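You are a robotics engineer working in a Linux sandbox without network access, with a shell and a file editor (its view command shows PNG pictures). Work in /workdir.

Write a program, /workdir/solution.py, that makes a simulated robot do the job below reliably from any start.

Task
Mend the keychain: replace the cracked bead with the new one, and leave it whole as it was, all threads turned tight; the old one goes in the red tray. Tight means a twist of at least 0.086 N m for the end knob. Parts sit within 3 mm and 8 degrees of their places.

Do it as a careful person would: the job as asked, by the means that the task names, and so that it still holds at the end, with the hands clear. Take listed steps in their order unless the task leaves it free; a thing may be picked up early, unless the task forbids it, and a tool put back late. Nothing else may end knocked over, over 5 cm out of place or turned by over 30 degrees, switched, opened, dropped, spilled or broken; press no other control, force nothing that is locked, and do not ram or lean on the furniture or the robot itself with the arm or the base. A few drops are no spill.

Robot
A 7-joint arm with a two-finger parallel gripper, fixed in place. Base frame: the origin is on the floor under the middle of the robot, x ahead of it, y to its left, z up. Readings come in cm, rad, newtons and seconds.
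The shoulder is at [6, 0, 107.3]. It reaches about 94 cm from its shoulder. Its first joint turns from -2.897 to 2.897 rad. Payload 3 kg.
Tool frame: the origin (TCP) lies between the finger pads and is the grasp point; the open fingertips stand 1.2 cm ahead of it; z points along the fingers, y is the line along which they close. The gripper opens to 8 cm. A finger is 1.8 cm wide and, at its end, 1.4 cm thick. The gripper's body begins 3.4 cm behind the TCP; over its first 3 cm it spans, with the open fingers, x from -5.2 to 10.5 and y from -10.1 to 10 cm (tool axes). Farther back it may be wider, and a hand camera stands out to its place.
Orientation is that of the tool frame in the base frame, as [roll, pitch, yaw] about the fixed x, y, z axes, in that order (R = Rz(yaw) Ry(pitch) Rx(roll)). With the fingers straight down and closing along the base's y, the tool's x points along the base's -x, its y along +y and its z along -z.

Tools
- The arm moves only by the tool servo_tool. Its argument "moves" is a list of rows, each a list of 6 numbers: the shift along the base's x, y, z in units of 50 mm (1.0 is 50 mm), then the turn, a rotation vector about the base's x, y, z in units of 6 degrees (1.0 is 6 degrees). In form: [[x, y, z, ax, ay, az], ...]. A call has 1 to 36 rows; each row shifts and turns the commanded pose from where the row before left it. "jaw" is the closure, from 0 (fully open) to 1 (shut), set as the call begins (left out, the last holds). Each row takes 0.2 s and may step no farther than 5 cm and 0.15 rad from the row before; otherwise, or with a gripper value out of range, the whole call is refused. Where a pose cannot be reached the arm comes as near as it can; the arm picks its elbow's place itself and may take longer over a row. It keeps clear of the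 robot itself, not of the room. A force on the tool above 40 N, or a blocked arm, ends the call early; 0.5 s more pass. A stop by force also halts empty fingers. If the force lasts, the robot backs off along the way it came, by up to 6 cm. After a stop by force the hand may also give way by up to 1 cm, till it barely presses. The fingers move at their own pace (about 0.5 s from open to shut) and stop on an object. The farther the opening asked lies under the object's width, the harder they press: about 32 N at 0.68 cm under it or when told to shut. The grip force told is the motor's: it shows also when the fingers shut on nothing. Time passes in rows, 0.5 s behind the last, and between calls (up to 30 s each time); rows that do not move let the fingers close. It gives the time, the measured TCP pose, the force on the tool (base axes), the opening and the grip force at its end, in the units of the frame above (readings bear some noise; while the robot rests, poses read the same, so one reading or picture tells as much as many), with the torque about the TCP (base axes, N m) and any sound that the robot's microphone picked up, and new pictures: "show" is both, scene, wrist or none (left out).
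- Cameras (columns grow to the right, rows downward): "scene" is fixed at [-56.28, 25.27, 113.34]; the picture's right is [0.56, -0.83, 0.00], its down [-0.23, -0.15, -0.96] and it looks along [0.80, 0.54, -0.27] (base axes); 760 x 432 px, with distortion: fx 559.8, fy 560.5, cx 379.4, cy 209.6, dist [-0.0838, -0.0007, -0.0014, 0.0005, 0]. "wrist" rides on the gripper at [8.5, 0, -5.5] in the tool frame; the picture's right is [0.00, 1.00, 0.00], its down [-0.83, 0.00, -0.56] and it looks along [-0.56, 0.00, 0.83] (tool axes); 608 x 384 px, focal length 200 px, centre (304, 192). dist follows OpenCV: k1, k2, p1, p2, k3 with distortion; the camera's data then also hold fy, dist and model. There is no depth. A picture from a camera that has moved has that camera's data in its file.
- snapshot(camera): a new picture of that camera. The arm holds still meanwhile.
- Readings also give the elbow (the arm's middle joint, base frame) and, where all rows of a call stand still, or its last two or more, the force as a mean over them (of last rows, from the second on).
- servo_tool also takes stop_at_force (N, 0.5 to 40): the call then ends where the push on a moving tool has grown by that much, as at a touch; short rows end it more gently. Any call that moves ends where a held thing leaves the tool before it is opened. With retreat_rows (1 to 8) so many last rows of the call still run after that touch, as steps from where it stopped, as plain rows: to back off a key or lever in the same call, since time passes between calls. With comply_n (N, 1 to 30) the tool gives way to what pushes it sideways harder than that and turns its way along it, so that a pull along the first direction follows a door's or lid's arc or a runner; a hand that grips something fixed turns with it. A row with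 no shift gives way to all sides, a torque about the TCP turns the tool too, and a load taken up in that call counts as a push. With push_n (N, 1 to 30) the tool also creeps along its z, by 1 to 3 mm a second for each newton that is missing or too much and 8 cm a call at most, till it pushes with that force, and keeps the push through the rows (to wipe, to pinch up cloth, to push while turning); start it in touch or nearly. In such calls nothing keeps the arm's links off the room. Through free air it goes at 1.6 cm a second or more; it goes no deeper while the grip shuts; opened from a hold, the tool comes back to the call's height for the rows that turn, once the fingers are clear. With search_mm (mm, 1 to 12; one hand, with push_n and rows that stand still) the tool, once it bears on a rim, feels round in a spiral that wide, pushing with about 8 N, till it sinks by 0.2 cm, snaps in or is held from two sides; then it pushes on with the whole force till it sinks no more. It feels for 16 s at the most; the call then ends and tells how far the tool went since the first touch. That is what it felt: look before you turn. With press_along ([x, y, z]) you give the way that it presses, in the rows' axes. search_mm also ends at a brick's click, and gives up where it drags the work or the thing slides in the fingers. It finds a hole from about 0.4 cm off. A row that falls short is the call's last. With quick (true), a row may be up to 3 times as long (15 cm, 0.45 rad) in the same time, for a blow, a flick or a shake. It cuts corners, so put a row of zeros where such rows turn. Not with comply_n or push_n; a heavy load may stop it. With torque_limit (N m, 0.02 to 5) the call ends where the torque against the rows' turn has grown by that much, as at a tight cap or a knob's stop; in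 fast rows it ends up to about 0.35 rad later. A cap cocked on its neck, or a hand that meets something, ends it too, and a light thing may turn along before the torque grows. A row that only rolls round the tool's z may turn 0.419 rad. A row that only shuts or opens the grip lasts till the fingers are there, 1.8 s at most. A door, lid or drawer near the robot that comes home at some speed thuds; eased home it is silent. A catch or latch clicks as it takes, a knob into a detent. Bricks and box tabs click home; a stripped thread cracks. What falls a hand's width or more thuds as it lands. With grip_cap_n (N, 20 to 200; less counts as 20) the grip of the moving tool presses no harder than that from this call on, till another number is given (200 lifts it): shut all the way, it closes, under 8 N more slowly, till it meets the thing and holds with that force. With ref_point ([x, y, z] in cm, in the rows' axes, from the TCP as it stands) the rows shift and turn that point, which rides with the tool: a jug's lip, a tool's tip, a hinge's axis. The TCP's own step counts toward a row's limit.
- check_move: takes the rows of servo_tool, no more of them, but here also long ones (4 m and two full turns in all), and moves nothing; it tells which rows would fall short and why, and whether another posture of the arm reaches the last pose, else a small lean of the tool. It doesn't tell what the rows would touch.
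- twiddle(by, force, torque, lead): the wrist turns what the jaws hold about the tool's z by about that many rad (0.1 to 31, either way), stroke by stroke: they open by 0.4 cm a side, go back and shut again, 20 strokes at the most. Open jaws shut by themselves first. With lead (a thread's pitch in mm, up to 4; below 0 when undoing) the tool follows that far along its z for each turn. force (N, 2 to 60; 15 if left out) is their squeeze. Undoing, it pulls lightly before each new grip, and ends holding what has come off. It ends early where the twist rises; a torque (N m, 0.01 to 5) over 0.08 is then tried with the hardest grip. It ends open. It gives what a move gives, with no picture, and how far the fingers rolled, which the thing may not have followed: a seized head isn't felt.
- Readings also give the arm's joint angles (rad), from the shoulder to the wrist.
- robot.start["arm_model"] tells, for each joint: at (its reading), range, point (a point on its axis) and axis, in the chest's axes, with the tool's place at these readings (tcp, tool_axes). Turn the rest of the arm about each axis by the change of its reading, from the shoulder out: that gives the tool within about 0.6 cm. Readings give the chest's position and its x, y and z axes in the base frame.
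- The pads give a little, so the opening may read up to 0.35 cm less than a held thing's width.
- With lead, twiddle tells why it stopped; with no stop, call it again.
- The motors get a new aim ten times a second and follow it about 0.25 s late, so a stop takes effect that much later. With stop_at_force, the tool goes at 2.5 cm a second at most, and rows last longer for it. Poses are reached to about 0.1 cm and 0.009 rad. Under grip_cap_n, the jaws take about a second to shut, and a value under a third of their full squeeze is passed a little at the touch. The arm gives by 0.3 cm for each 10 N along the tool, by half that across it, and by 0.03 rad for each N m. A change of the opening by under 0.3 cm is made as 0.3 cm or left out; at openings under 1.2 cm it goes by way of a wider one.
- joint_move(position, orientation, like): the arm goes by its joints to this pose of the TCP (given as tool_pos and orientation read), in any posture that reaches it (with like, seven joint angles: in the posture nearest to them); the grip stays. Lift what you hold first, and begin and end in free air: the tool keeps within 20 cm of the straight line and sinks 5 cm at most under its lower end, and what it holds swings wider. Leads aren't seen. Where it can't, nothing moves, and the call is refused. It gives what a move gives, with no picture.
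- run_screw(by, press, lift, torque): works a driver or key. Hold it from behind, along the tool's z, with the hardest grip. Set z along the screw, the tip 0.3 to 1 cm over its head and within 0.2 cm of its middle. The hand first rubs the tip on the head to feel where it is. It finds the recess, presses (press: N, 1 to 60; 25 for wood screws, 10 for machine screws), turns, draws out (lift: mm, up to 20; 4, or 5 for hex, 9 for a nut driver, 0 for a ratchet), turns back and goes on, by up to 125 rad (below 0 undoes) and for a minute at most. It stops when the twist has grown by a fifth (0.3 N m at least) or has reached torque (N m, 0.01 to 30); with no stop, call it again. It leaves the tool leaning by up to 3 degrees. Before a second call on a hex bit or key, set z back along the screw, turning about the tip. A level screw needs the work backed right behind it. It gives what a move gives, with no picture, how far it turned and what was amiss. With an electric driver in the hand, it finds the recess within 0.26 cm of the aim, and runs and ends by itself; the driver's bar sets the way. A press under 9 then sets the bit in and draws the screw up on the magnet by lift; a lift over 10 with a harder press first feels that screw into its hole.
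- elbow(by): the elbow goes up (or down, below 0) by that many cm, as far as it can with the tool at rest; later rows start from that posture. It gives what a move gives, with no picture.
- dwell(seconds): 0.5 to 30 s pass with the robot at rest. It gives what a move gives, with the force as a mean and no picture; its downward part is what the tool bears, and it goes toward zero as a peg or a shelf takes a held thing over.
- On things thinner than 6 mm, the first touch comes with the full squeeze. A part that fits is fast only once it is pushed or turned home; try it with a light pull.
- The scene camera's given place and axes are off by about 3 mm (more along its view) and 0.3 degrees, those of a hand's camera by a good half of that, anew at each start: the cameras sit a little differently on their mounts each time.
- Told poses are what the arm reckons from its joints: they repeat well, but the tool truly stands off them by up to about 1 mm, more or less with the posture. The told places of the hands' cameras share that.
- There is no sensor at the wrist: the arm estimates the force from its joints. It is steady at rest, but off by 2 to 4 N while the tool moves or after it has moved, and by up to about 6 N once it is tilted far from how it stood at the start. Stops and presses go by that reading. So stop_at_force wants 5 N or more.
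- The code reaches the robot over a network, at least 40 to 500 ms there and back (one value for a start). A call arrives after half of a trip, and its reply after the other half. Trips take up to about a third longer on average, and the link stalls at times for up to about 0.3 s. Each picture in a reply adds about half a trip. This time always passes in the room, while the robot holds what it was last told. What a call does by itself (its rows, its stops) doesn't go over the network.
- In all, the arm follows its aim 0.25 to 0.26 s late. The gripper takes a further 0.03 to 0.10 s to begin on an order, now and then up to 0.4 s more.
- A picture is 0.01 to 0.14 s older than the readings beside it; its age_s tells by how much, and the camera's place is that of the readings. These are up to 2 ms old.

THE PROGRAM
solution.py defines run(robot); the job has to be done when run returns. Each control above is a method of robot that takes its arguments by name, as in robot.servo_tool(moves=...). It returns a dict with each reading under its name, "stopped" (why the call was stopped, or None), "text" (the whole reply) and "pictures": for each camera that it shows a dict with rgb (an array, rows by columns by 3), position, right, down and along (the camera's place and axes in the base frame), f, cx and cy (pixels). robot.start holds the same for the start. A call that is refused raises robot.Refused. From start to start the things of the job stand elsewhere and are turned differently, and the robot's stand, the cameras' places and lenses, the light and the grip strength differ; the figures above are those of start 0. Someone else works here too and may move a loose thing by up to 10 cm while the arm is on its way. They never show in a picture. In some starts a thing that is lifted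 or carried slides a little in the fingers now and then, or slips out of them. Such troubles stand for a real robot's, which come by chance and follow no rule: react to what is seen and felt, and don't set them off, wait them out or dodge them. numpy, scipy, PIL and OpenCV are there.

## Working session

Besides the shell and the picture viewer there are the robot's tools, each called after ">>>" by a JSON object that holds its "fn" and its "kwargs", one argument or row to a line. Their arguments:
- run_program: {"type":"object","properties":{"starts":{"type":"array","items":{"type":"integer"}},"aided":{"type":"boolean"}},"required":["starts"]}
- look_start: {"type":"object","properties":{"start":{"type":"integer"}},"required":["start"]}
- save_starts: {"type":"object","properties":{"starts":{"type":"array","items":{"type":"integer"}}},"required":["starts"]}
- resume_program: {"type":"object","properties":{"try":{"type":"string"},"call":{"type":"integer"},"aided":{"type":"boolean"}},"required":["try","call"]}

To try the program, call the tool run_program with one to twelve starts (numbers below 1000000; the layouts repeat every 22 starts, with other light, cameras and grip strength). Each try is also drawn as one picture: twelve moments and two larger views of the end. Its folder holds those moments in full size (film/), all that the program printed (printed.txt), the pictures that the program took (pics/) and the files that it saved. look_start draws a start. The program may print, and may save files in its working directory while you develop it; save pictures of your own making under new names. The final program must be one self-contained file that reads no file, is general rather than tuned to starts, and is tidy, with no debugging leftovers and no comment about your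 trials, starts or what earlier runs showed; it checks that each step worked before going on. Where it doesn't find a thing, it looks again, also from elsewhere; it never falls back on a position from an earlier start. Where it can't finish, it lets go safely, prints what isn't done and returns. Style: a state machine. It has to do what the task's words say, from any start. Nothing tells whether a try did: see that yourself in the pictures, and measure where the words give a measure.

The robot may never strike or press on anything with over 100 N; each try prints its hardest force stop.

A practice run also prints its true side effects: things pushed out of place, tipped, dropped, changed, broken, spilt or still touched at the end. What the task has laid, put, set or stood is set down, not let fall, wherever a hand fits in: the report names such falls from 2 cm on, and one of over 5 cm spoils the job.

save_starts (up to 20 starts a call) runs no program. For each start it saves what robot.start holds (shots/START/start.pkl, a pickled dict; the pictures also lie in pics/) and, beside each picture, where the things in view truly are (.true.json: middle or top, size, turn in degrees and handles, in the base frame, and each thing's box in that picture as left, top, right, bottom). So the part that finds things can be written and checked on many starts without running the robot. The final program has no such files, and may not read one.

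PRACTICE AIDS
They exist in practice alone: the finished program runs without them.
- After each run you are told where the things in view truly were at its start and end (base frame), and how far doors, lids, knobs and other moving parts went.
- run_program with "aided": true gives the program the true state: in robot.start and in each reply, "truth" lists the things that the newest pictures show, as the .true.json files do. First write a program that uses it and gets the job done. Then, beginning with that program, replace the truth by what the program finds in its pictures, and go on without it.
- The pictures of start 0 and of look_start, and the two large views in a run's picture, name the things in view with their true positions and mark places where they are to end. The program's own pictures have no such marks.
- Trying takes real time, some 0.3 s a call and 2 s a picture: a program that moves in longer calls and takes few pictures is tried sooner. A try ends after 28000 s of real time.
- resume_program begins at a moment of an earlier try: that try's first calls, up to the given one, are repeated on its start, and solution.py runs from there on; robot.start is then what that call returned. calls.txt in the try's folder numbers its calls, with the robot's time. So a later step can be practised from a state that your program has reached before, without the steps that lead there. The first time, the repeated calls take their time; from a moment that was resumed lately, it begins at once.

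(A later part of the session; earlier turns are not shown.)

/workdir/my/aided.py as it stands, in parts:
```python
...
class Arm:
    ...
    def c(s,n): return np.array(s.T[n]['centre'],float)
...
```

View /workdir/my/z.png

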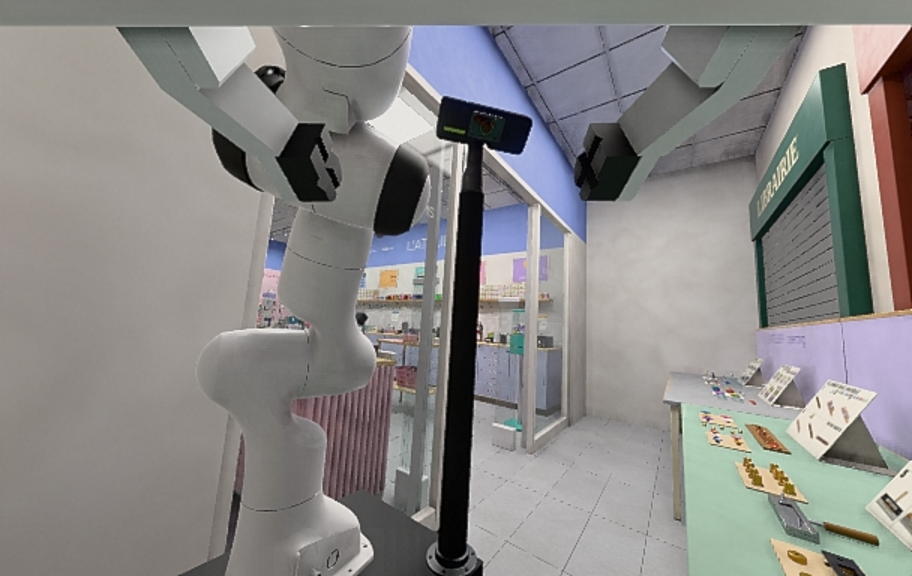

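```bash
cd /workdir && cat > my/fk.py <<'E'
import pickle,numpy as np
from scipy.spatial.transform import Rotation as Rot
m=pickle.load(open('/workdir/shots/7/start.pkl','rb'))['arm_model']
def fk(q):
    R=np.eye(3);t=np.zeros(3);pts=[];ax_=[]
    for a,p,ax,qq in zip(m['at'],m['point'],m['axis'],q):
        pts.append(R@p+t); ax_.append(R@ax)
        Q=Rot.from_rotvec(np.array(ax)*(qq-a)).as_matrix(); t=t+R@(p-Q@np.array(p)); R=R@Q
    return R@m['tcp']+t+[0,0,107.3],np.array(pts)+[0,0,107.3],np.array(ax_)
E
python3 - <<'E'
import sys;sys.path.insert(0,'/workdir/my')
from fk import *
M=np.array([-16.4,16.9])
for n,q in [('start7',[0.923, -0.719, 1.274, 2.339, 0.752, 1.178, 1.765]),('turned',[1.386, -0.375, 0.869, 2.299, 0.318, 1.115, -0.257]),('raised',[1.29, -0.463, 0.824, 1.957, 0.333, 1.513, 0.312]),('stall',[-0.026, -1.175, 1.328, 1.871, 1.121, 1.667, -0.691]),('stall2',[0.297, -1.391, 1.086, 2.314, 1.1, 1.789, -0.871]),('s39',[2.185, 0.087, -0.115, 2.039, 0.012, 1.018, 2.065]),('s12',[0.929, -0.721, 0.942, 2.274, 0.574, 1.379, 1.607]),('s27',[1.105, -0.682, 0.915, 2.374, 0.55, 1.276, 1.717])]:
    t,P,X=fk(q); e,w=P[3],P[4]
    s=np.clip(np.dot(M-e[:2],(w-e)[:2])/np.dot((w-e)[:2],(w-e)[:2]),0,1); c=e+s*(w-e)
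    print(n,'elbow',e.round(1),'wrist',w.round(1),'nearest',c.round(1),np.linalg.norm(c[:2]-M).round(1))
E
```

```text
start7 elbow [-11.7 -10.4 132.7] wrist [-24.5  25.6 123.5] nearest [-20.9  15.3 126.1] 4.7
turned elbow [ -1.4  -5.3 138.7] wrist [-22.   26.6 128.7] nearest [-15.9  17.2 131.6] 0.6
raised elbow [ -2.3  -7.1 138.1] wrist [-22.3  26.3 143.7] nearest [-16.6  16.8 142.1] 0.2
stall elbow [-22.2   8.7 121.3] wrist [-14.4  46.5 128.7] nearest [-20.3  17.7 123.1] 4.0
stall2 elbow [-25.2  -1.9 116.7] wrist [-12.5  33.3 128.7] nearest [-18.2  17.5 123.4] 1.9
s39 elbow [  0.5   9.5 138.1] wrist [-17.1  42.  124.9] nearest [ -6.4  22.3 132.9] 11.3
s12 elbow [ -9.6  -9.8 134.2] wrist [-15.6  29.  133.8] nearest [-13.8  17.3 133.9] 2.6
s27 elbow [ -7.  -11.4 135. ] wrist [-17.   26.4 130.5] nearest [-14.6  17.4 131.6] 1.8
```

```bash
cd /workdir; ls; ls my runs; cat my/aided.py
```

```text
my
pics
runs
shots
solution.py
start0
my:
aided.py
anom.py
explib.py
fk.py
mont.py
scenes0.png
scenes1.png
z.png

runs:
003_start0
004_start0
005_start0
006_start0
007_start0
008_start0
009_start0
010_start0
011_start0
012_start0
013_start1
013_start11
013_start7
014_start11
014_start13
014_start17
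014_start2
014_start20
014_start21
014_start22
014_start3
014_start6
014_start7
015_start20
015_start39
015_start7
016_start20
016_start7
017_start20
017_start36
017_start7
018_start0
import numpy as np, pickle
from scipy.spatial.transform import Rotation as Rot
UP=np.array([0,0,1.]); FLIP=np.diag([-1.,1,-1]); SH=np.array([6,0,107.3])
def rz(a): return Rot.from_rotvec([0,0,a]).as_matrix()
def az(p): return np.arctan2(p[1]-SH[1],p[0]-SH[0])
class Arm:
    def __init__(s,robot):
        s.r=robot; s.log=[]; s.T={}; s.take(robot.start,'start'); s.sync()
    def take(s,r,tag=''):
        s.last=r; s.pos=np.array(r['tool_pos'],float); s.rot=Rot.from_euler('xyz',r['orientation']).as_matrix()
        s.log.append((tag,dict(r)))
        if r.get('pictures'):
            for t in r.get('truth',[]):
                n=t['name']
                if n=='small bead':
                    if abs(t['centre'][2]-79.5)<.7 or abs(t['centre'][2]-81.2)<.7:
                        if 'keychain bar' in s.T and np.hypot(*(np.array(t['centre'])-s.T['keychain bar']['centre'])[:2])<1: continue
                    s.T['pink']=t
                else: s.T[n]=t
        if r.get('stopped') or 'sound' in r['text']: print('  !',tag,r['time'],r['stopped'],[l for l in r['text'].split('\n') if 'sound' in l])
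        return r
    def heading(s,R):
        h=np.arctan2(-R[0,1],R[1,1]); e=az(s.pos)-s.last['joint angles'][6]
        return h+2*np.pi*np.round((e-h)/2/np.pi)
    def sync(s): s.cp=s.pos.copy(); s.cr=s.rot.copy()
    def go(s,p,h=None,tilt=None,step=2.5,tag='go',**kw):
        h0=s.heading(s.cr); t0=Rot.from_matrix(s.cr@(rz(h0)@FLIP).T).as_rotvec()
        h=h0 if h is None else h; t1=np.zeros(3) if tilt is None else tilt
        p=np.array(p,float)
        n=int(max(1,np.ceil(np.linalg.norm(p-s.cp)/step),np.ceil((abs(h-h0)+np.linalg.norm(t1-t0))/0.14)))
        rows=[];R0=s.cr
        for k in np.arange(1,n+1)/n:
            R=Rot.from_rotvec(t0+k*(t1-t0)).as_matrix()@rz(h0+k*(h-h0))@FLIP
            rows.append(list((p-s.cp)/n/5)+list(np.degrees(Rot.from_matrix(R@R0.T).as_rotvec())/6)); R0=R
        while rows:
            k=dict(kw)
            if len(rows)>36: k.pop('show',None)
            r=s.take(s.r.servo_tool(moves=rows[:36],**k),tag); rows=rows[36:]
            if r['stopped']: s.sync(); return r
        s.cp=p; s.cr=R
        if np.linalg.norm(s.pos-p)>0.2: print('  off',tag,(s.pos-p).round(2)); s.sync()
        else:
            s.cp=s.cp+0.25*(s.pos-s.cp); s.cr=Rot.from_rotvec(0.25*Rot.from_matrix(s.rot@s.cr.T).as_rotvec()).as_matrix()@s.cr
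        return r
    def jaw(s,gap,tag='jaw',**kw):
        r=s.take(s.r.servo_tool(moves=[[0]*6],jaw=1-gap/8,**kw),tag)
        if gap>0: s.sync()
        return r
    def roll(s,a,dz=0,tag='roll',**kw):
        n=int(np.ceil(abs(a)/0.38)); ax=s.cr[:,2]
        r=s.take(s.r.servo_tool(moves=[[0,0,dz/5/n]+list(ax*np.degrees(a)/6/n)]*n,**kw),tag); s.sync(); return r
    def c(s,n): return np.array(s.T[n]['centre'],float)
    def rep(s,tag,n):
        t=s.T[n]; print(tag,n,'t',s.last['time'],'inhand',(s.c(n)-s.pos).round(2),'tilt',t['tilt'],'gap',s.last['finger_gap'],'bar',s.T['keychain bar']['centre'],s.T['keychain bar']['tilt'])
def leanfor(p):
    d=np.hypot(*(p-SH)[:2]); a=az(p)
    for L in np.radians(np.arange(0,25,2)):
        if np.hypot(d-20.7*np.sin(L)-8.8*np.cos(L),p[2]+20.7*np.cos(L)-8.8*np.sin(L)-SH[2])<70.3: break
    return L*np.array([np.sin(a),-np.cos(a),0])
def run(robot):
    import sys
    o=sys.stdout; sys.stdout=open('notes.txt','w')
    A=Arm(robot)
    try: job(A)
    finally:
        sys.stdout.close(); sys.stdout=o; pickle.dump(A.log,open('log.pkl','wb'))
def job(A):
    robot=A.r
    k=A.c('end knob'); a=az(k)
    A.go([*A.pos[:2],max(A.pos[2],106)])
    out=np.array([np.cos(a),np.sin(a),0])
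    A.go([*A.pos[:2],max(A.pos[2],110)])
    A.take(robot.joint_move(position=[*(SH+48*out)[:2],110],orientation=list(Rot.from_matrix(rz(a)@FLIP).as_euler('xyz')),like=[a,-0.1,0,2.0,0,1.0,0]),'jm'); A.sync()
    print('jm',A.last['joint angles'])
    A.go(A.cp,a,show='wrist',tag='far')
    A.go([*(k-6*out)[:2],106],a,show='both',tag='over')
    print({n:(t.get('centre'),t.get('yaw'),t.get('size')) for n,t in A.T.items() if n in('leaflet',)})
    for t in(-1.57,0,1.57): A.go(k+3.5*UP,a+t,show='wrist',tag='cal')
    k=A.c('end knob'); H=a-1.7
    A.go(k+3.5*UP,H); A.jaw(3.6,grip_cap_n=24); A.go(k+0.3*UP,H,show='wrist',tag='pregrip')
    for i in range(12):
        A.jaw(0); A.roll(-4.8); p=A.pos.copy(); h=A.heading(A.cr)
        A.go(p+0.4*UP,h,show='wrist',tag='pull')
        if A.c('keychain bar')[2]<81.5: break
        A.go(p,h); A.jaw(3.2); A.roll(4.8); A.go(k+(0.3+0.053*(i+1))*UP,H)
    print('strokes',i+1); A.rep('off','end knob')
    A.go(k+3.5*UP,h); A.go(k+3.5*UP,a,show='wrist',tag='held knob'); A.rep('up','end knob')
    obs=[A.c('new bead'),np.array(A.T['red tray']['top'])]
    side=np.array([out[1],-out[0],0])
    def rd(p,c,yaw,sz):
        q=np.abs(rz(-np.radians(yaw))@(p-c))[:2]-np.array(sz)/2; return np.linalg.norm(np.maximum(q,0))
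    ky=np.radians(A.T['keychain bar']['yaw']); ky=0 if abs(ky)<.3 else -np.pi/4
    def cost(p,others):
        nb=A.T['new bead']; bc=A.c('new bead')+rz(np.radians(nb['yaw']))@np.array([-8.1,2.7,0])
        cl=min([rd(p,obs[1],A.T['red tray']['yaw'],(11,9)),rd(p,bc,nb['yaw'],(22,11))]+[np.linalg.norm((p-o)[:2])-1 for o in others])
        return -min(cl,4.5)*5+np.linalg.norm((p-k)[:2])+np.linalg.norm((p-SH)[:2])*.1
    C=[k+rz(ky)@np.array([u,v,0]) for u in np.arange(-20,21.) for v in np.arange(-12,2.) if np.hypot(u,v)>10.5]
    spots=[]
    for i in range(2): spots.append(min(C,key=lambda p:cost(p,spots)))
    def toward(p): 
        h=np.arctan2(k[1]-p[1],k[0]-p[0]); return h+2*np.pi*np.round((az(p)+0.7-h)/2/np.pi)
    def setdown(n,p,z,h,tilt=None):
        A.go([p[0],p[1],91.5],h,tilt,show='wrist',tag='carry '+n); A.rep('carried',n)
        A.go([p[0],p[1],z+2],h,tilt,show='wrist',tag='low '+n); A.rep('low',n)
        dz=A.pos[2]-A.c(n)[2]
        A.go([p[0],p[1],z+dz-0.3],h,tilt,step=0.15,stop_at_force=6,tag='touch'); 
        A.jaw(4); A.go([p[0],p[1],z+4],h,tilt,show='wrist',tag='left '+n); print('left',A.T[n]['centre'],A.T[n]['tilt']); A.go([p[0],p[1],91.5],h,tilt)
    def lift(n,dz):
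        A.go(k+3.5*UP,a,show='wrist',tag='pre '+n); c=A.c(n); A.jaw(4); A.go(c+dz*UP,a,step=1,show='wrist',tag='pregrip '+n); A.jaw(0,show='wrist',tag='grip '+n); A.rep('grip',n)
        A.go([c[0],c[1],91.5],a,step=1,show='wrist',tag='held '+n); A.rep('up',n)
    def fetch(n):
        c=A.c(n); h=toward(c); tl=leanfor(c)
        A.go([c[0],c[1],91.5],h,tl,show='wrist',tag='above '+n); print('moved',n,(A.c(n)-c).round(1)); c=A.c(n); A.jaw(4)
        A.go(c+4*UP,h,tl,show='wrist',tag='near '+n); c=A.c(n)
        A.go(c+0.45*UP,h,tl,step=1,show='wrist',tag='pregrip '+n); A.jaw(0,show='wrist',tag='grip '+n); A.rep('grip',n)
        A.go([c[0],c[1],91.5],h,tl,show='wrist',tag='held '+n); A.rep('up',n)
        return h,tl
    def thread(n,z,h,tl,half):
        b=A.c('keychain bar'); off=A.c(n)-A.pos
        A.go([b[0]-off[0],b[1]-off[1],91.5],h,tl,show='wrist',tag='carry '+n); A.rep('carried',n)
        off=A.c(n)-A.pos
        A.go(np.array([b[0],b[1],87.5+half+0.7])-off,h,tl,show='both',tag='hover '+n); A.rep('hover',n)
        off=(off+A.c(n)-A.pos)/2
        A.go(np.array([b[0],b[1],z-(0.3 if 'knob' in n else 0)])-off,h,tl,step=0.2,stop_at_force=6,show='wrist',tag='on '+n); A.rep('on',n)
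    setdown('end knob',spots[0],74.9,toward(spots[0]))
    lift('pink',0.4); setdown('pink',spots[1],74.85,toward(spots[1]))
    lift('cracked bead',0.5); t=np.array(A.T['red tray']['top']); print('tray',t,obs[1]); setdown('cracked bead',t,75.5,az(t),leanfor(t+UP))
    A.go(k+3.5*UP,a,show='wrist',tag='bare')
    h,tl=fetch('new bead'); thread('new bead',84.1,h,tl,1.1); A.jaw(4); A.go([*A.pos[:2],91.5],h,tl,show='wrist',tag='after new')
    h,tl=fetch('pink'); thread('pink',86.05,h,tl,.85); A.jaw(4); A.go([*A.pos[:2],91.5],h,tl,show='wrist',tag='after pink')
    h,tl=fetch('end knob'); thread('end knob',88.2,h,tl,.9)
    for i in range(4):
        r=A.take(robot.twiddle(by=20,force=20,lead=0.7,torque=0.12),'tw'); print('tw',r['fingers rolled'])
        if r['stopped']: break
    A.sync(); A.go(k+3.5*UP); A.go(k+3.5*UP,a,show='both',tag='end'); A.rep('end','end knob')
```

View /workdir/start0/pics/000_scene.png

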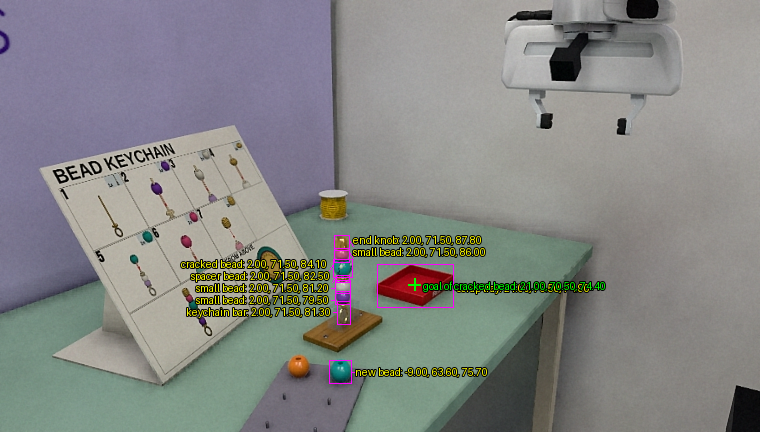

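View /workdir/start0/pics/000_wrist.png

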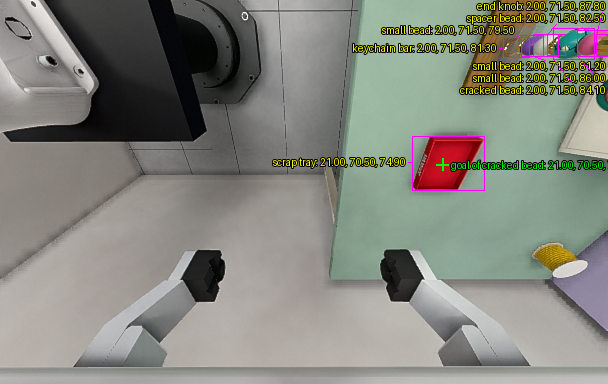

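```bash
cd /workdir; cat my/fk.py; cat my/mont.py; cat my/anom.py; python3 -c "
import pickle,json,numpy as np
for i in range(40):
    s=pickle.load(open(f'shots/{i}/start.pkl','rb'))
    T=json.load(open(f'shots/{i}/pics/000_scene.true.json')) 
    T=T if isinstance(T,list) else T.get('things',T)
    k=[t for t in T if t['name']=='end knob']
    print(i,s['tool_pos'],np.round(s['orientation'],2),s['joint angles'],s['elbow'],k[0]['centre'] if k else None, np.round(s['pictures']['scene']['position'],0))
print(s.keys()); print(s['arm_model']); print(s['text'])
"
```

```text
import pickle,numpy as np
from scipy.spatial.transform import Rotation as Rot
m=pickle.load(open('/workdir/shots/7/start.pkl','rb'))['arm_model']
def fk(q):
    R=np.eye(3);t=np.zeros(3);pts=[];ax_=[]
    for a,p,ax,qq in zip(m['at'],m['point'],m['axis'],q):
        pts.append(R@p+t); ax_.append(R@ax)
        Q=Rot.from_rotvec(np.array(ax)*(qq-a)).as_matrix(); t=t+R@(p-Q@np.array(p)); R=R@Q
    return R@m['tcp']+t+[0,0,107.3],np.array(pts)+[0,0,107.3],np.array(ax_)
import sys,glob
from PIL import Image, ImageDraw
def mont(fs,box=None,scale=1,cols=3,out='/workdir/my/z.png'):
    ims=[]
    for f in fs:
        im=Image.open(f).convert('RGB') if isinstance(f,str) else Image.fromarray(f)
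        if box: im=im.crop(box)
        if scale!=1: im=im.resize((int(im.width*scale),int(im.height*scale)),Image.BICUBIC)
        if isinstance(f,str): ImageDraw.Draw(im).text((2,2),f.split('/')[-1][:3],fill=(255,255,0))
        ims.append(im)
    w=max(i.width for i in ims);h=max(i.height for i in ims)
    W=Image.new('RGB',(w*min(cols,len(ims)),h*((len(ims)+cols-1)//cols)))
    for i,im in enumerate(ims): W.paste(im,((i%cols)*w,(i//cols)*h))
    W.save(out)
import sys,re,glob,numpy as np
for d in sys.argv[1:]:
    print('==',d); last=None
    for l in open(d+'/notes.txt'):
        m=re.match(r'(\w+) (.*) t ([\d.]+) inhand \[(.*?)\] tilt (\d+) gap ([\d.]+)',l)
        if m:
            v=np.array(m[4].split(),float); cur=(m[2],v,int(m[5]))
            if m[1] not in('grip','off','end') and last and (np.abs(v-last[1]).max()>0.17 or abs(cur[2]-last[2])>1): print('  ',l.strip()[:100],'<-',last[1],last[2])
            last=cur
        elif l.startswith('moved') and np.abs(np.array(re.search(r'\[(.*)\]',l)[1].split(),float)).max()>.15: print('  ',l.strip())
        elif 'sound' in l or 'limit' in l or l.startswith('  off') or l.startswith('strokes') or (l.startswith('left') and not l.strip().endswith(' 0')): print('  ',l.strip()[:130])
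0 [11.35, 42.43, 105.59] [3.14 0.   3.14] [1.309, -0.347, 0.131, 2.478, 0.052, 1.009, 1.403] [4.19, -2.7, 139.78] [2.0, 71.5, 87.8] [-56.  25. 113.]
1 [0.39, 41.64, 107.56] [3.14 0.   3.14] [1.033, -0.48, 0.618, 2.456, 0.304, 1.107, 1.456] [-2.49, -5.01, 138.39] [2.0, 66.5, 87.8] [-94.  22. 113.]
2 [-17.24, 45.36, 104.7] [3.14 0.   3.14] [1.758, -0.089, 0.281, 2.234, 0.03, 0.993, 2.023] [2.79, 4.6, 139.49] [2.0, 66.5, 87.8] [-68.  53. 110.]
3 [-3.32, 46.24, 102.17] [ 3.14 -0.   -3.14] [0.667, -0.349, 1.066, 2.382, 0.374, 0.963, 1.485] [-4.01, 1.3, 138.39] [12.0, 66.5, 87.8] [ 40. -50. 135.]
4 [12.59, 38.04, 107.84] [-3.14  0.   -3.14] [1.368, -0.504, 0.028, 2.555, 0.016, 1.093, 1.386] [4.19, -7.81, 138.98] [2.0, 71.5, 87.8] [-60.  36. 124.]
5 [-4.41, 39.16, 106.44] [ 3.14  0.   -3.14] [1.262, -0.496, 0.531, 2.52, 0.276, 1.073, 1.602] [-0.62, -7.11, 138.5] [2.0, 66.5, 87.8] [-53.  19. 109.]
6 [29.68, 45.7, 102.92] [-3.14  0.   -3.14] [1.089, -0.051, 0.003, 2.243, 0.0, 0.949, 1.093] [9.0, 5.9, 139.3] [48.4, 52.7, 87.8] [-28.  40. 111.]
7 [-26.21, 34.24, 102.81] [ 3.14  0.   -3.14] [0.923, -0.719, 1.274, 2.339, 0.752, 1.178, 1.765] [-11.8, -10.41, 132.72] [2.0, 71.5, 87.8] [-77.  34. 110.]
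8 [21.21, 46.58, 112.49] [-3.14  0.   -3.14] [1.253, -0.209, 0.003, 2.164, 0.0, 1.185, 1.255] [6.41, 1.39, 139.91] [12.0, 76.5, 87.8] [-43.  33. 124.]
9 [-5.05, 44.27, 102.47] [-3.14  0.    3.14] [0.986, -0.311, 0.808, 2.431, 0.274, 0.946, 1.604] [-1.29, -0.2, 139.1] [12.0, 71.5, 87.8] [-48.  26. 110.]
10 [19.52, 43.1, 104.99] [-3.14  0.   -3.14] [1.26, -0.262, 0.007, 2.416, 0.002, 0.988, 1.265] [5.89, -0.21, 139.98] [17.0, 71.5, 87.8] [-50.  57. 119.]
11 [33.88, 34.76, 112.1] [-3.14  0.    3.14] [0.883, -0.344, 0.012, 2.307, 0.003, 1.178, 0.892] [4.11, -2.2, 139.8] [48.4, 45.6, 87.8] [ 35. -32. 121.]
12 [-15.9, 37.85, 113.05] [ 3.14  0.   -3.14] [0.929, -0.721, 0.942, 2.274, 0.574, 1.379, 1.607] [-9.59, -9.8, 134.29] [7.0, 66.5, 87.8] [-61.  21. 118.]
13 [20.27, 41.2, 106.35] [3.14 0.   3.14] [1.218, -0.326, 0.019, 2.442, 0.007, 1.025, 1.232] [5.0, -2.11, 139.88] [52.0, 56.2, 87.8] [-29.  40. 114.]
14 [20.11, 45.53, 102.61] [3.14 0.   3.14] [1.267, -0.157, 0.003, 2.372, 0.002, 0.925, 1.274] [6.92, 3.1, 139.78] [7.0, 71.5, 87.8] [-53.  30. 108.]
15 [2.32, 45.34, 103.78] [-3.14  0.   -3.14] [0.948, -0.304, 0.679, 2.417, 0.229, 0.977, 1.475] [-0.19, 0.3, 139.4] [2.0, 71.5, 87.8] [-57.  23. 124.]
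16 [9.14, 49.75, 108.1] [-3.14  0.    3.14] [1.243, -0.157, 0.255, 2.218, 0.045, 1.079, 1.473] [5.02, 3.4, 139.81] [12.0, 66.5, 87.8] [-48.  18. 122.]
17 [31.2, 37.21, 112.08] [ 3.14  0.   -3.14] [0.958, -0.335, 0.016, 2.299, 0.007, 1.173, 0.97] [4.41, -2.0, 139.91] [17.0, 76.5, 87.8] [-29.   9. 122.]
18 [19.76, 34.6, 102.34] [3.14 0.   3.14] [1.169, -0.483, 0.023, 2.688, 0.014, 0.939, 1.182] [2.9, -6.7, 139.11] [41.4, 45.6, 87.8] [-32.  26. 105.]
19 [29.19, 44.16, 111.5] [ 3.14  0.   -3.14] [1.066, -0.178, 0.019, 2.157, 0.003, 1.162, 1.086] [7.08, 2.29, 139.91] [2.0, 66.5, 87.8] [-64.  30. 115.]
20 [-19.76, 35.98, 109.07] [-3.14  0.    3.14] [0.941, -0.766, 1.051, 2.328, 0.67, 1.323, 1.649] [-10.99, -11.09, 132.9] [2.0, 76.5, 87.8] [-60.  12. 112.]
21 [42.5, 29.58, 105.94] [ 3.14  0.   -3.14] [0.665, -0.218, 0.016, 2.346, 0.003, 1.014, 0.677] [6.89, 0.9, 139.9] [12.0, 76.5, 87.8] [-17.  -9. 127.]
22 [-7.06, 37.26, 106.14] [-3.14  0.    3.14] [1.628, -0.473, 0.264, 2.559, 0.138, 1.045, 1.796] [4.28, -7.4, 139.11] [2.0, 71.5, 87.8] [-53.  14. 108.]
23 [2.45, 44.61, 110.6] [-3.14 -0.   -3.14] [1.019, -0.391, 0.569, 2.321, 0.232, 1.168, 1.461] [-0.69, -2.5, 139.21] [2.0, 66.5, 87.8] [-63.  54. 119.]
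24 [-20.89, 35.36, 104.59] [-3.14 -0.    3.14] [0.983, -0.695, 1.121, 2.402, 0.674, 1.182, 1.696] [-9.89, -10.39, 133.89] [2.0, 66.5, 87.8] [ 47.  -3. 119.]
25 [20.53, 37.67, 107.14] [ 3.14  0.   -3.14] [1.182, -0.44, 0.019, 2.522, 0.009, 1.059, 1.196] [3.61, -5.49, 139.39] [12.0, 66.5, 87.8] [-19.  -4. 119.]
26 [-0.39, 37.51, 112.27] [-3.14  0.    3.14] [1.169, -0.632, 0.482, 2.468, 0.291, 1.264, 1.478] [-2.5, -10.29, 137.12] [2.0, 71.5, 87.8] [-69.  57. 114.]
27 [-18.26, 35.08, 109.85] [-3.14  0.   -3.14] [1.105, -0.682, 0.915, 2.374, 0.55, 1.276, 1.717] [-7.0, -11.31, 135.0] [2.0, 66.5, 87.8] [-70.  43. 123.]
28 [31.32, 30.76, 112.16] [3.14 0.   3.14] [1.267, -0.525, -0.333, 2.431, -0.176, 1.218, 1.037] [5.9, -9.51, 138.49] [48.4, 52.7, 87.8] [-26.  54. 120.]
29 [36.8, 31.65, 102.68] [3.14 0.   3.14] [0.791, -0.264, 0.007, 2.482, 0.005, 0.923, 0.798] [5.79, -0.1, 140.01] [2.0, 71.5, 87.8] [-67.  62. 122.]
30 [33.98, 34.77, 111.49] [3.14 0.   3.14] [0.89, -0.339, 0.003, 2.318, 0.002, 1.161, 0.894] [4.3, -2.11, 139.79] [12.0, 76.5, 87.8] [-35.   8. 128.]
31 [-9.85, 47.49, 111.63] [ 3.14  0.   -3.14] [1.047, -0.248, 0.785, 2.143, 0.188, 1.183, 1.744] [-0.11, 1.1, 139.41] [12.0, 71.5, 87.8] [ 53.   4. 123.]
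32 [-9.74, 40.55, 104.46] [-3.14 -0.    3.14] [1.618, -0.323, 0.311, 2.473, 0.119, 0.981, 1.848] [3.58, -2.69, 139.81] [17.0, 71.5, 87.8] [ 67.   9. 125.]
33 [51.84, 2.62, 110.82] [ 3.14  0.   -3.14] [0.028, -0.293, 0.026, 2.292, 0.009, 1.143, 0.049] [4.71, 0.2, 139.9] [48.4, 45.6, 87.8] [-33.  44. 112.]
34 [-11.41, 39.54, 102.48] [3.14 0.   3.14] [1.881, -0.291, 0.103, 2.513, 0.038, 0.918, 1.957] [5.61, -1.4, 139.9] [7.0, 66.5, 87.8] [-51.  19. 116.]
35 [37.81, 2.16, 109.09] [ 3.14 -0.    3.14] [0.227, -0.764, -0.14, 2.695, -0.101, 1.208, 0.164] [-9.29, -4.7, 135.81] [52.0, 56.2, 87.8] [-33.  25. 129.]
36 [-23.16, 33.88, 104.46] [3.14 0.   3.14] [1.091, -0.62, 1.094, 2.403, 0.606, 1.134, 1.813] [-7.59, -10.1, 135.2] [7.0, 71.5, 87.8] [-64.  12. 111.]
37 [6.02, 40.83, 111.17] [-3.14  0.   -3.14] [1.223, -0.48, 0.307, 2.426, 0.15, 1.182, 1.438] [1.1, -6.29, 139.01] [2.0, 71.5, 87.8] [-68.  39. 122.]
38 [7.16, 37.79, 110.49] [-3.14  0.   -3.14] [1.25, -0.572, 0.257, 2.52, 0.148, 1.183, 1.41] [0.72, -9.19, 138.21] [12.0, 66.5, 87.8] [-50.  16. 117.]
39 [-21.3, 49.73, 104.19] [3.14 0.   3.14] [2.185, 0.087, -0.115, 2.039, 0.012, 1.018, 2.065] [0.5, 9.5, 138.11] [17.0, 76.5, 87.8] [-35.   4. 119.]
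dict_keys(['stopped', 'text', 'time', 'tool_pos', 'orientation', 'contact_force', 'ft_torque', 'finger_gap', 'grip_force', 'joint angles', 'elbow', 'chest position', 'chest axes', 'pictures', 'arm_model'])
{'at': [2.18568, 0.08674, -0.11519, 2.03837, 0.01187, 1.01718, 2.06472], 'range': [[-2.86234, 2.86234], [-1.72788, 1.72788], [-2.86234, 2.86234], [0.10472, 3.03687], [-2.86234, 2.86234], [-0.57596, 3.12414], [-3.64774, 2.07694]], 'point': [[6.0, 0.0, 0.0], [6.0, 0.0, 0.0], [4.42, 2.24, 31.48], [0.49, 9.45, 30.77], [-17.14, 41.98, 17.59], [-17.14, 41.98, 17.59], [-21.31, 49.73, 6.89]], 'axis': [[0.0, 0.0, 1.0], [-0.8169, -0.5768, 0.0], [-0.05, 0.0708, 0.9962], [-0.8775, -0.4795, -0.01], [-0.4032, 0.7489, -0.5259], [-0.8805, -0.474, 0.0001], [0.0, -0.0002, -1.0]], 'slides': [False, False, False, False, False, False, False], 'tcp': [-21.31, 49.73, -3.11], 'tool_axes': [[-1.0, 0.0001, 0.0], [0.0001, 1.0, -0.0002], [0.0, -0.0002, -1.0]]}
time: 0.0
tool_pos: [-21.3, 49.73, 104.19]
orientation: [3.141, 0.0, 3.142]
contact_force: [0.0, 0.0, -0.1]
ft_torque: [-0.01, 0.0, 0.02]
finger_gap: 7.99
grip_force: 0.1
joint angles: [2.185, 0.087, -0.115, 2.039, 0.012, 1.018, 2.065]
elbow: [0.5, 9.5, 138.11]
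chest position: [-0.01, 0.01, 107.3]
chest axes: [[1.0, -0.0002, 0.0], [0.0002, 1.0, 0.0], [0.0, 0.0, 1.0]]
```

```bash
cd /workdir; for d in 015_start7 016_start7 017_start7 017_start20 017_start36; do echo == $d; cat runs/$d/printed.txt | head -40 | cut -c1-400; done
```

```text
== 015_start7
== 016_start7
Traceback (most recent call last):
  File "solution.py", line 64, in run
    try: job(A)
         ~~~^^^
  File "solution.py", line 82, in job
    A.take(robot.joint_move(position=list(A.pos),orientation=A.last['orientation'],like=[a,0.5,0,1.4,0,1.2,0]),'jm'); A.sync(); P('jm')
           ~~~~~~~~~~~~~~~~^^^^^^^^^^^^^^^^^^^^^^^^^^^^^^^^^^^^^^^^^^^^^^^^^^^^^^^^^^^^^^^^^^^^^^^^^^^^^^^^^^^
Refused: it found no way there; nothing moved
== 017_start7
== 017_start20
== 017_start36
```

```bash
cd /workdir; for d in 014_start7 015_start7 016_start7 017_start7 017_start20 017_start36 013_start7; do echo == $d; ls runs/$d; cat runs/$d/notes.txt | head -30 | cut -c1-300; done; cat solution.py | tail -30
```

```text
== 014_start7
calls.txt
film
film.png
log.pkl
notes.txt
pics
printed.txt
solution.py
== 015_start7
calls.txt
film
film.png
log.pkl
notes.txt
pics
printed.txt
solution.py
start [-26.21  34.24 102.81] [0.923, -0.719, 1.274, 2.339, 0.752, 1.178, 1.765] [-11.8, -10.41, 132.72]
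turned [-26.21  34.22 107.97] [1.386, -0.377, 0.869, 2.299, 0.319, 1.115, -0.255] [-1.4, -5.41, 138.61]
elbow [-26.2   34.22 107.97] [1.386, -0.377, 0.869, 2.3, 0.319, 1.115, -0.255] [-1.4, -5.41, 138.61]
  off go [-11.42  -4.15  -0.03]
front [ -7.93  40.78 107.97] [0.297, -1.391, 1.086, 2.314, 1.1, 1.789, -0.871] [-25.19, -1.9, 116.69]
elbow [ -7.96  40.77 107.98] [0.298, -1.391, 1.086, 2.314, 1.1, 1.789, -0.871] [-25.19, -1.9, 116.69]
  off go [ -5.47 -13.04   1.04]
over [ -3.13  52.47 107.04] [-0.117, -1.398, 1.201, 2.011, 1.25, 1.824, -0.824] [-23.5, 11.21, 115.6]
  off go [11.39 -4.83  0.63]
  off go [10.66 -4.56  5.34]
  off go [10.66 -4.51  5.25]
== 016_start7
calls.txt
film
film.png
log.pkl
notes.txt
pics
printed.txt
solution.py
start [-26.21  34.24 102.81] [0.923, -0.719, 1.274, 2.339, 0.752, 1.178, 1.765] [-11.8, -10.41, 132.72]
turned [-26.26  34.24 107.97] [1.386, -0.375, 0.869, 2.299, 0.318, 1.115, -0.257] [-1.4, -5.31, 138.71]
out [-33.73  42.27 107.99] [0.482, -0.621, 1.6, 1.89, 0.649, 1.3, -0.442] [-14.3, -1.3, 132.79]
elbow [-33.71  42.25 107.99] [0.487, -0.621, 1.597, 1.894, 0.649, 1.297, -0.442] [-14.3, -1.39, 132.91]
front [-16.98  53.29 108.03] [0.086, -1.058, 1.395, 1.85, 1.033, 1.581, -0.651] [-21.41, 5.8, 124.11]
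  off go [-13.69  -3.19   0.02]
front [-10.93  54.72 108.02] [-0.026, -1.175, 1.328, 1.871, 1.121, 1.667, -0.691] [-22.2, 8.79, 121.27]
  off go [-13.28 -10.79   2.02]
over [-10.94  54.72 108.02] [-0.026, -1.175, 1.328, 1.871, 1.119, 1.667, -0.691] [-22.19, 8.69, 121.33]
elbow [-10.94  54.72 108.02] [-0.026, -1.175, 1.328, 1.871, 1.119, 1.667, -0.691] [-22.19, 8.69, 121.33]
1, -0.05, 0.04]
finger_gap: 8.0
grip_force: 0.0
joint angles: [-0.026, -1.175, 1.328, 1.871, 1.119, 1.667, -0.691]
elbow: [-22.19, 8.69, 121.33]
out of reach, approached as far as the arm can: row 1
chest position: [0.01, -0.02, 107.29]
chest axes: [[1.0, 0.0, 0.0], [0.0, 1.0, 0.0], [0.0, 0.0, 1.0]]
== 017_start7
calls.txt
film
film.png
log.pkl
notes.txt
pics
printed.txt
solution.py
  off go [-0.03 -0.01 -6.98]
raised [-26.24  34.23 123.02] [1.29, -0.463, 0.824, 1.957, 0.333, 1.513, 0.312] [-2.31, -7.01, 138.09]
refused
  off go [-13.31  -8.09  -1.41]
front [-10.21  43.83 124.59] [-0.04, -1.328, 0.843, 1.81, 1.082, 2.183, -0.634] [-23.09, 7.32, 120.19]
  off go [-11.16 -19.38  16.63]
over [ -8.82  46.13 122.63] [-0.103, -1.358, 0.878, 1.813, 1.131, 2.166, -0.654] [-23.02, 9.42, 119.1]
== 017_start20
calls.txt
film
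film.png
log.pkl
notes.txt
pics
printed.txt
solution.py
  off go [-0.03  0.04 -5.21]
raised [-19.79  36.02 124.79] [0.449, -1.161, 0.883, 1.901, 0.901, 2.007, -0.26] [-20.99, -5.91, 124.7]
refused
  off go [-12.4   -8.68  -0.69]
front [ -9.12  43.25 125.31] [-0.099, -1.377, 0.791, 1.81, 1.103, 2.244, -0.651] [-23.2, 8.79, 119.09]
  off go [-11.42 -26.99  19.2 ]
over [ -9.11  43.52 125.2 ] [-0.101, -1.377, 0.794, 1.808, 1.107, 2.239, -0.649] [-23.1, 8.92, 119.09]
== 017_start36
calls.txt
film
film.png
log.pkl
notes.txt
pics
printed.txt
solution.py
  off go [-0.03 -0.06 -6.76]
raised [-23.19  33.82 123.24] [0.764, -0.939, 0.941, 1.969, 0.733, 1.78, -0.044] [-14.88, -10.91, 129.9]
refused
  off go [-15.3   -9.25  -1.5 ]
front [ -8.57  42.74 124.5 ] [-0.084, -1.389, 0.794, 1.85, 1.089, 2.234, -0.653] [-23.42, 8.4, 118.69]
  off go [-15.43 -22.71  18.43]
over [ -8.51  42.79 124.43] [-0.084, -1.391, 0.796, 1.852, 1.089, 2.231, -0.654] [-23.49, 8.4, 118.61]
== 013_start7
calls.txt
film
film.png
log.pkl
pics
printed.txt
solution.py
        else:
            s.cp=s.cp+0.25*(s.pos-s.cp); s.cr=Rot.from_rotvec(0.25*Rot.from_matrix(s.rot@s.cr.T).as_rotvec()).as_matrix()@s.cr
        return r
    def jaw(s,gap,tag='jaw',**kw):
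        r=s.take(s.r.servo_tool(moves=[[0]*6],jaw=1-gap/8,**kw),tag)
        if gap>0: s.sync()
        return r
    def roll(s,a,dz=0,tag='roll',**kw):
        n=int(np.ceil(abs(a)/0.38)); ax=s.cr[:,2]
        r=s.take(s.r.servo_tool(moves=[[0,0,dz/5/n]+list(ax*np.degrees(a)/6/n)]*n,**kw),tag); s.sync(); return r
    def c(s,n): return np.array(s.T[n]['centre'],float)
    def rep(s,tag,n):
        t=s.T[n]; print(tag,n,'t',s.last['time'],'inhand',(s.c(n)-s.pos).round(2),'tilt',t['tilt'],'gap',s.last['finger_gap'],'bar',s.T['keychain bar']['centre'],s.T['keychain bar']['tilt'])
def leanfor(p):
    d=np.hypot(*(p-SH)[:2]); a=az(p)
    for L in np.radians(np.arange(0,25,2)):
        if np.hypot(d-20.7*np.sin(L)-8.8*np.cos(L),p[2]+20.7*np.cos(L)-8.8*np.sin(L)-SH[2])<70.3: break
    return L*np.array([np.sin(a),-np.cos(a),0])
def run(robot):
    import sys
    o=sys.stdout; sys.stdout=open('notes.txt','w')
    A=Arm(robot)
    try: job(A)
    finally:
        sys.stdout.close(); sys.stdout=o; pickle.dump(A.log,open('log.pkl','wb'))
def job(A):
    p=np.array([25,45,120.]); a=az(p)
    A.go(p,a); A.go(p,a+np.pi-0.5)
    v=np.array([-16-25,17-45,0.]); v/=np.linalg.norm(v)
    A.go(p,None,np.cross(-UP,v)*1.1,show='wrist')cat: runs/013_start7/notes.txt: No such file or directory
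```

View /workdir/runs/016_start7/film.png

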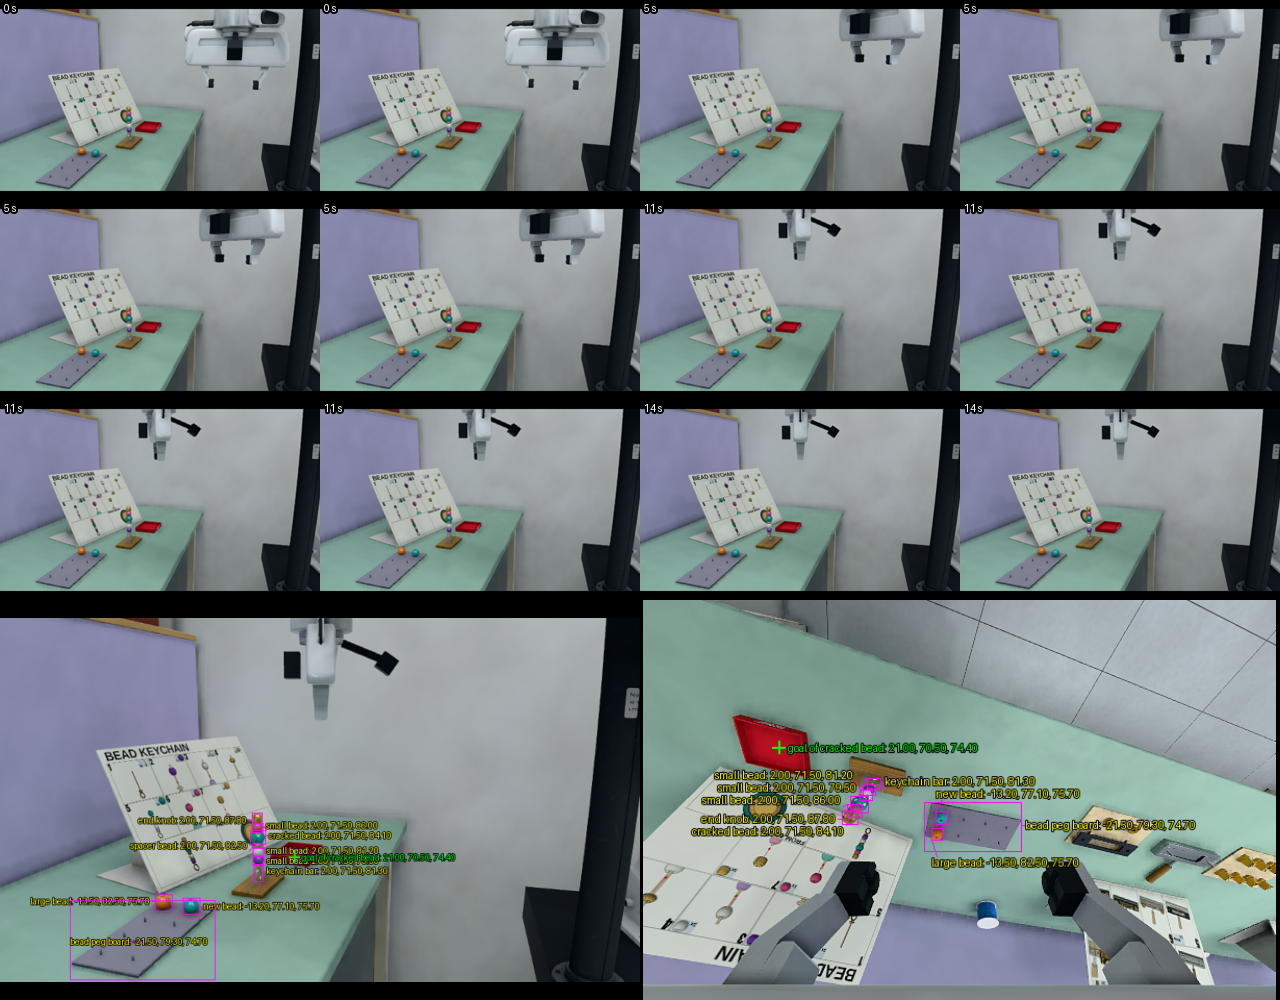

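```bash
cd /workdir; ls runs/018_start0/pics runs/016_start7/film; cat runs/016_start7/calls.txt | head -30
```

```text
runs/016_start7/film:
00_0s.png
01_0s.png
02_5s.png
03_5s.png
04_5s.png
05_5s.png
06_11s.png
07_11s.png
08_11s.png
09_11s.png
10_14s.png
11_14s.png

runs/018_start0/pics:
000_scene.json
000_scene.png
000_wrist.json
000_wrist.png
004_wrist.json
004_wrist.png
1 1.2 s servo_tool
2 5.3 s servo_tool
3 7.7 s servo_tool
4 8.6 s elbow
5 11.1 s servo_tool
6 12.3 s servo_tool
7 13.2 s servo_tool
8 14.2 s elbow
```

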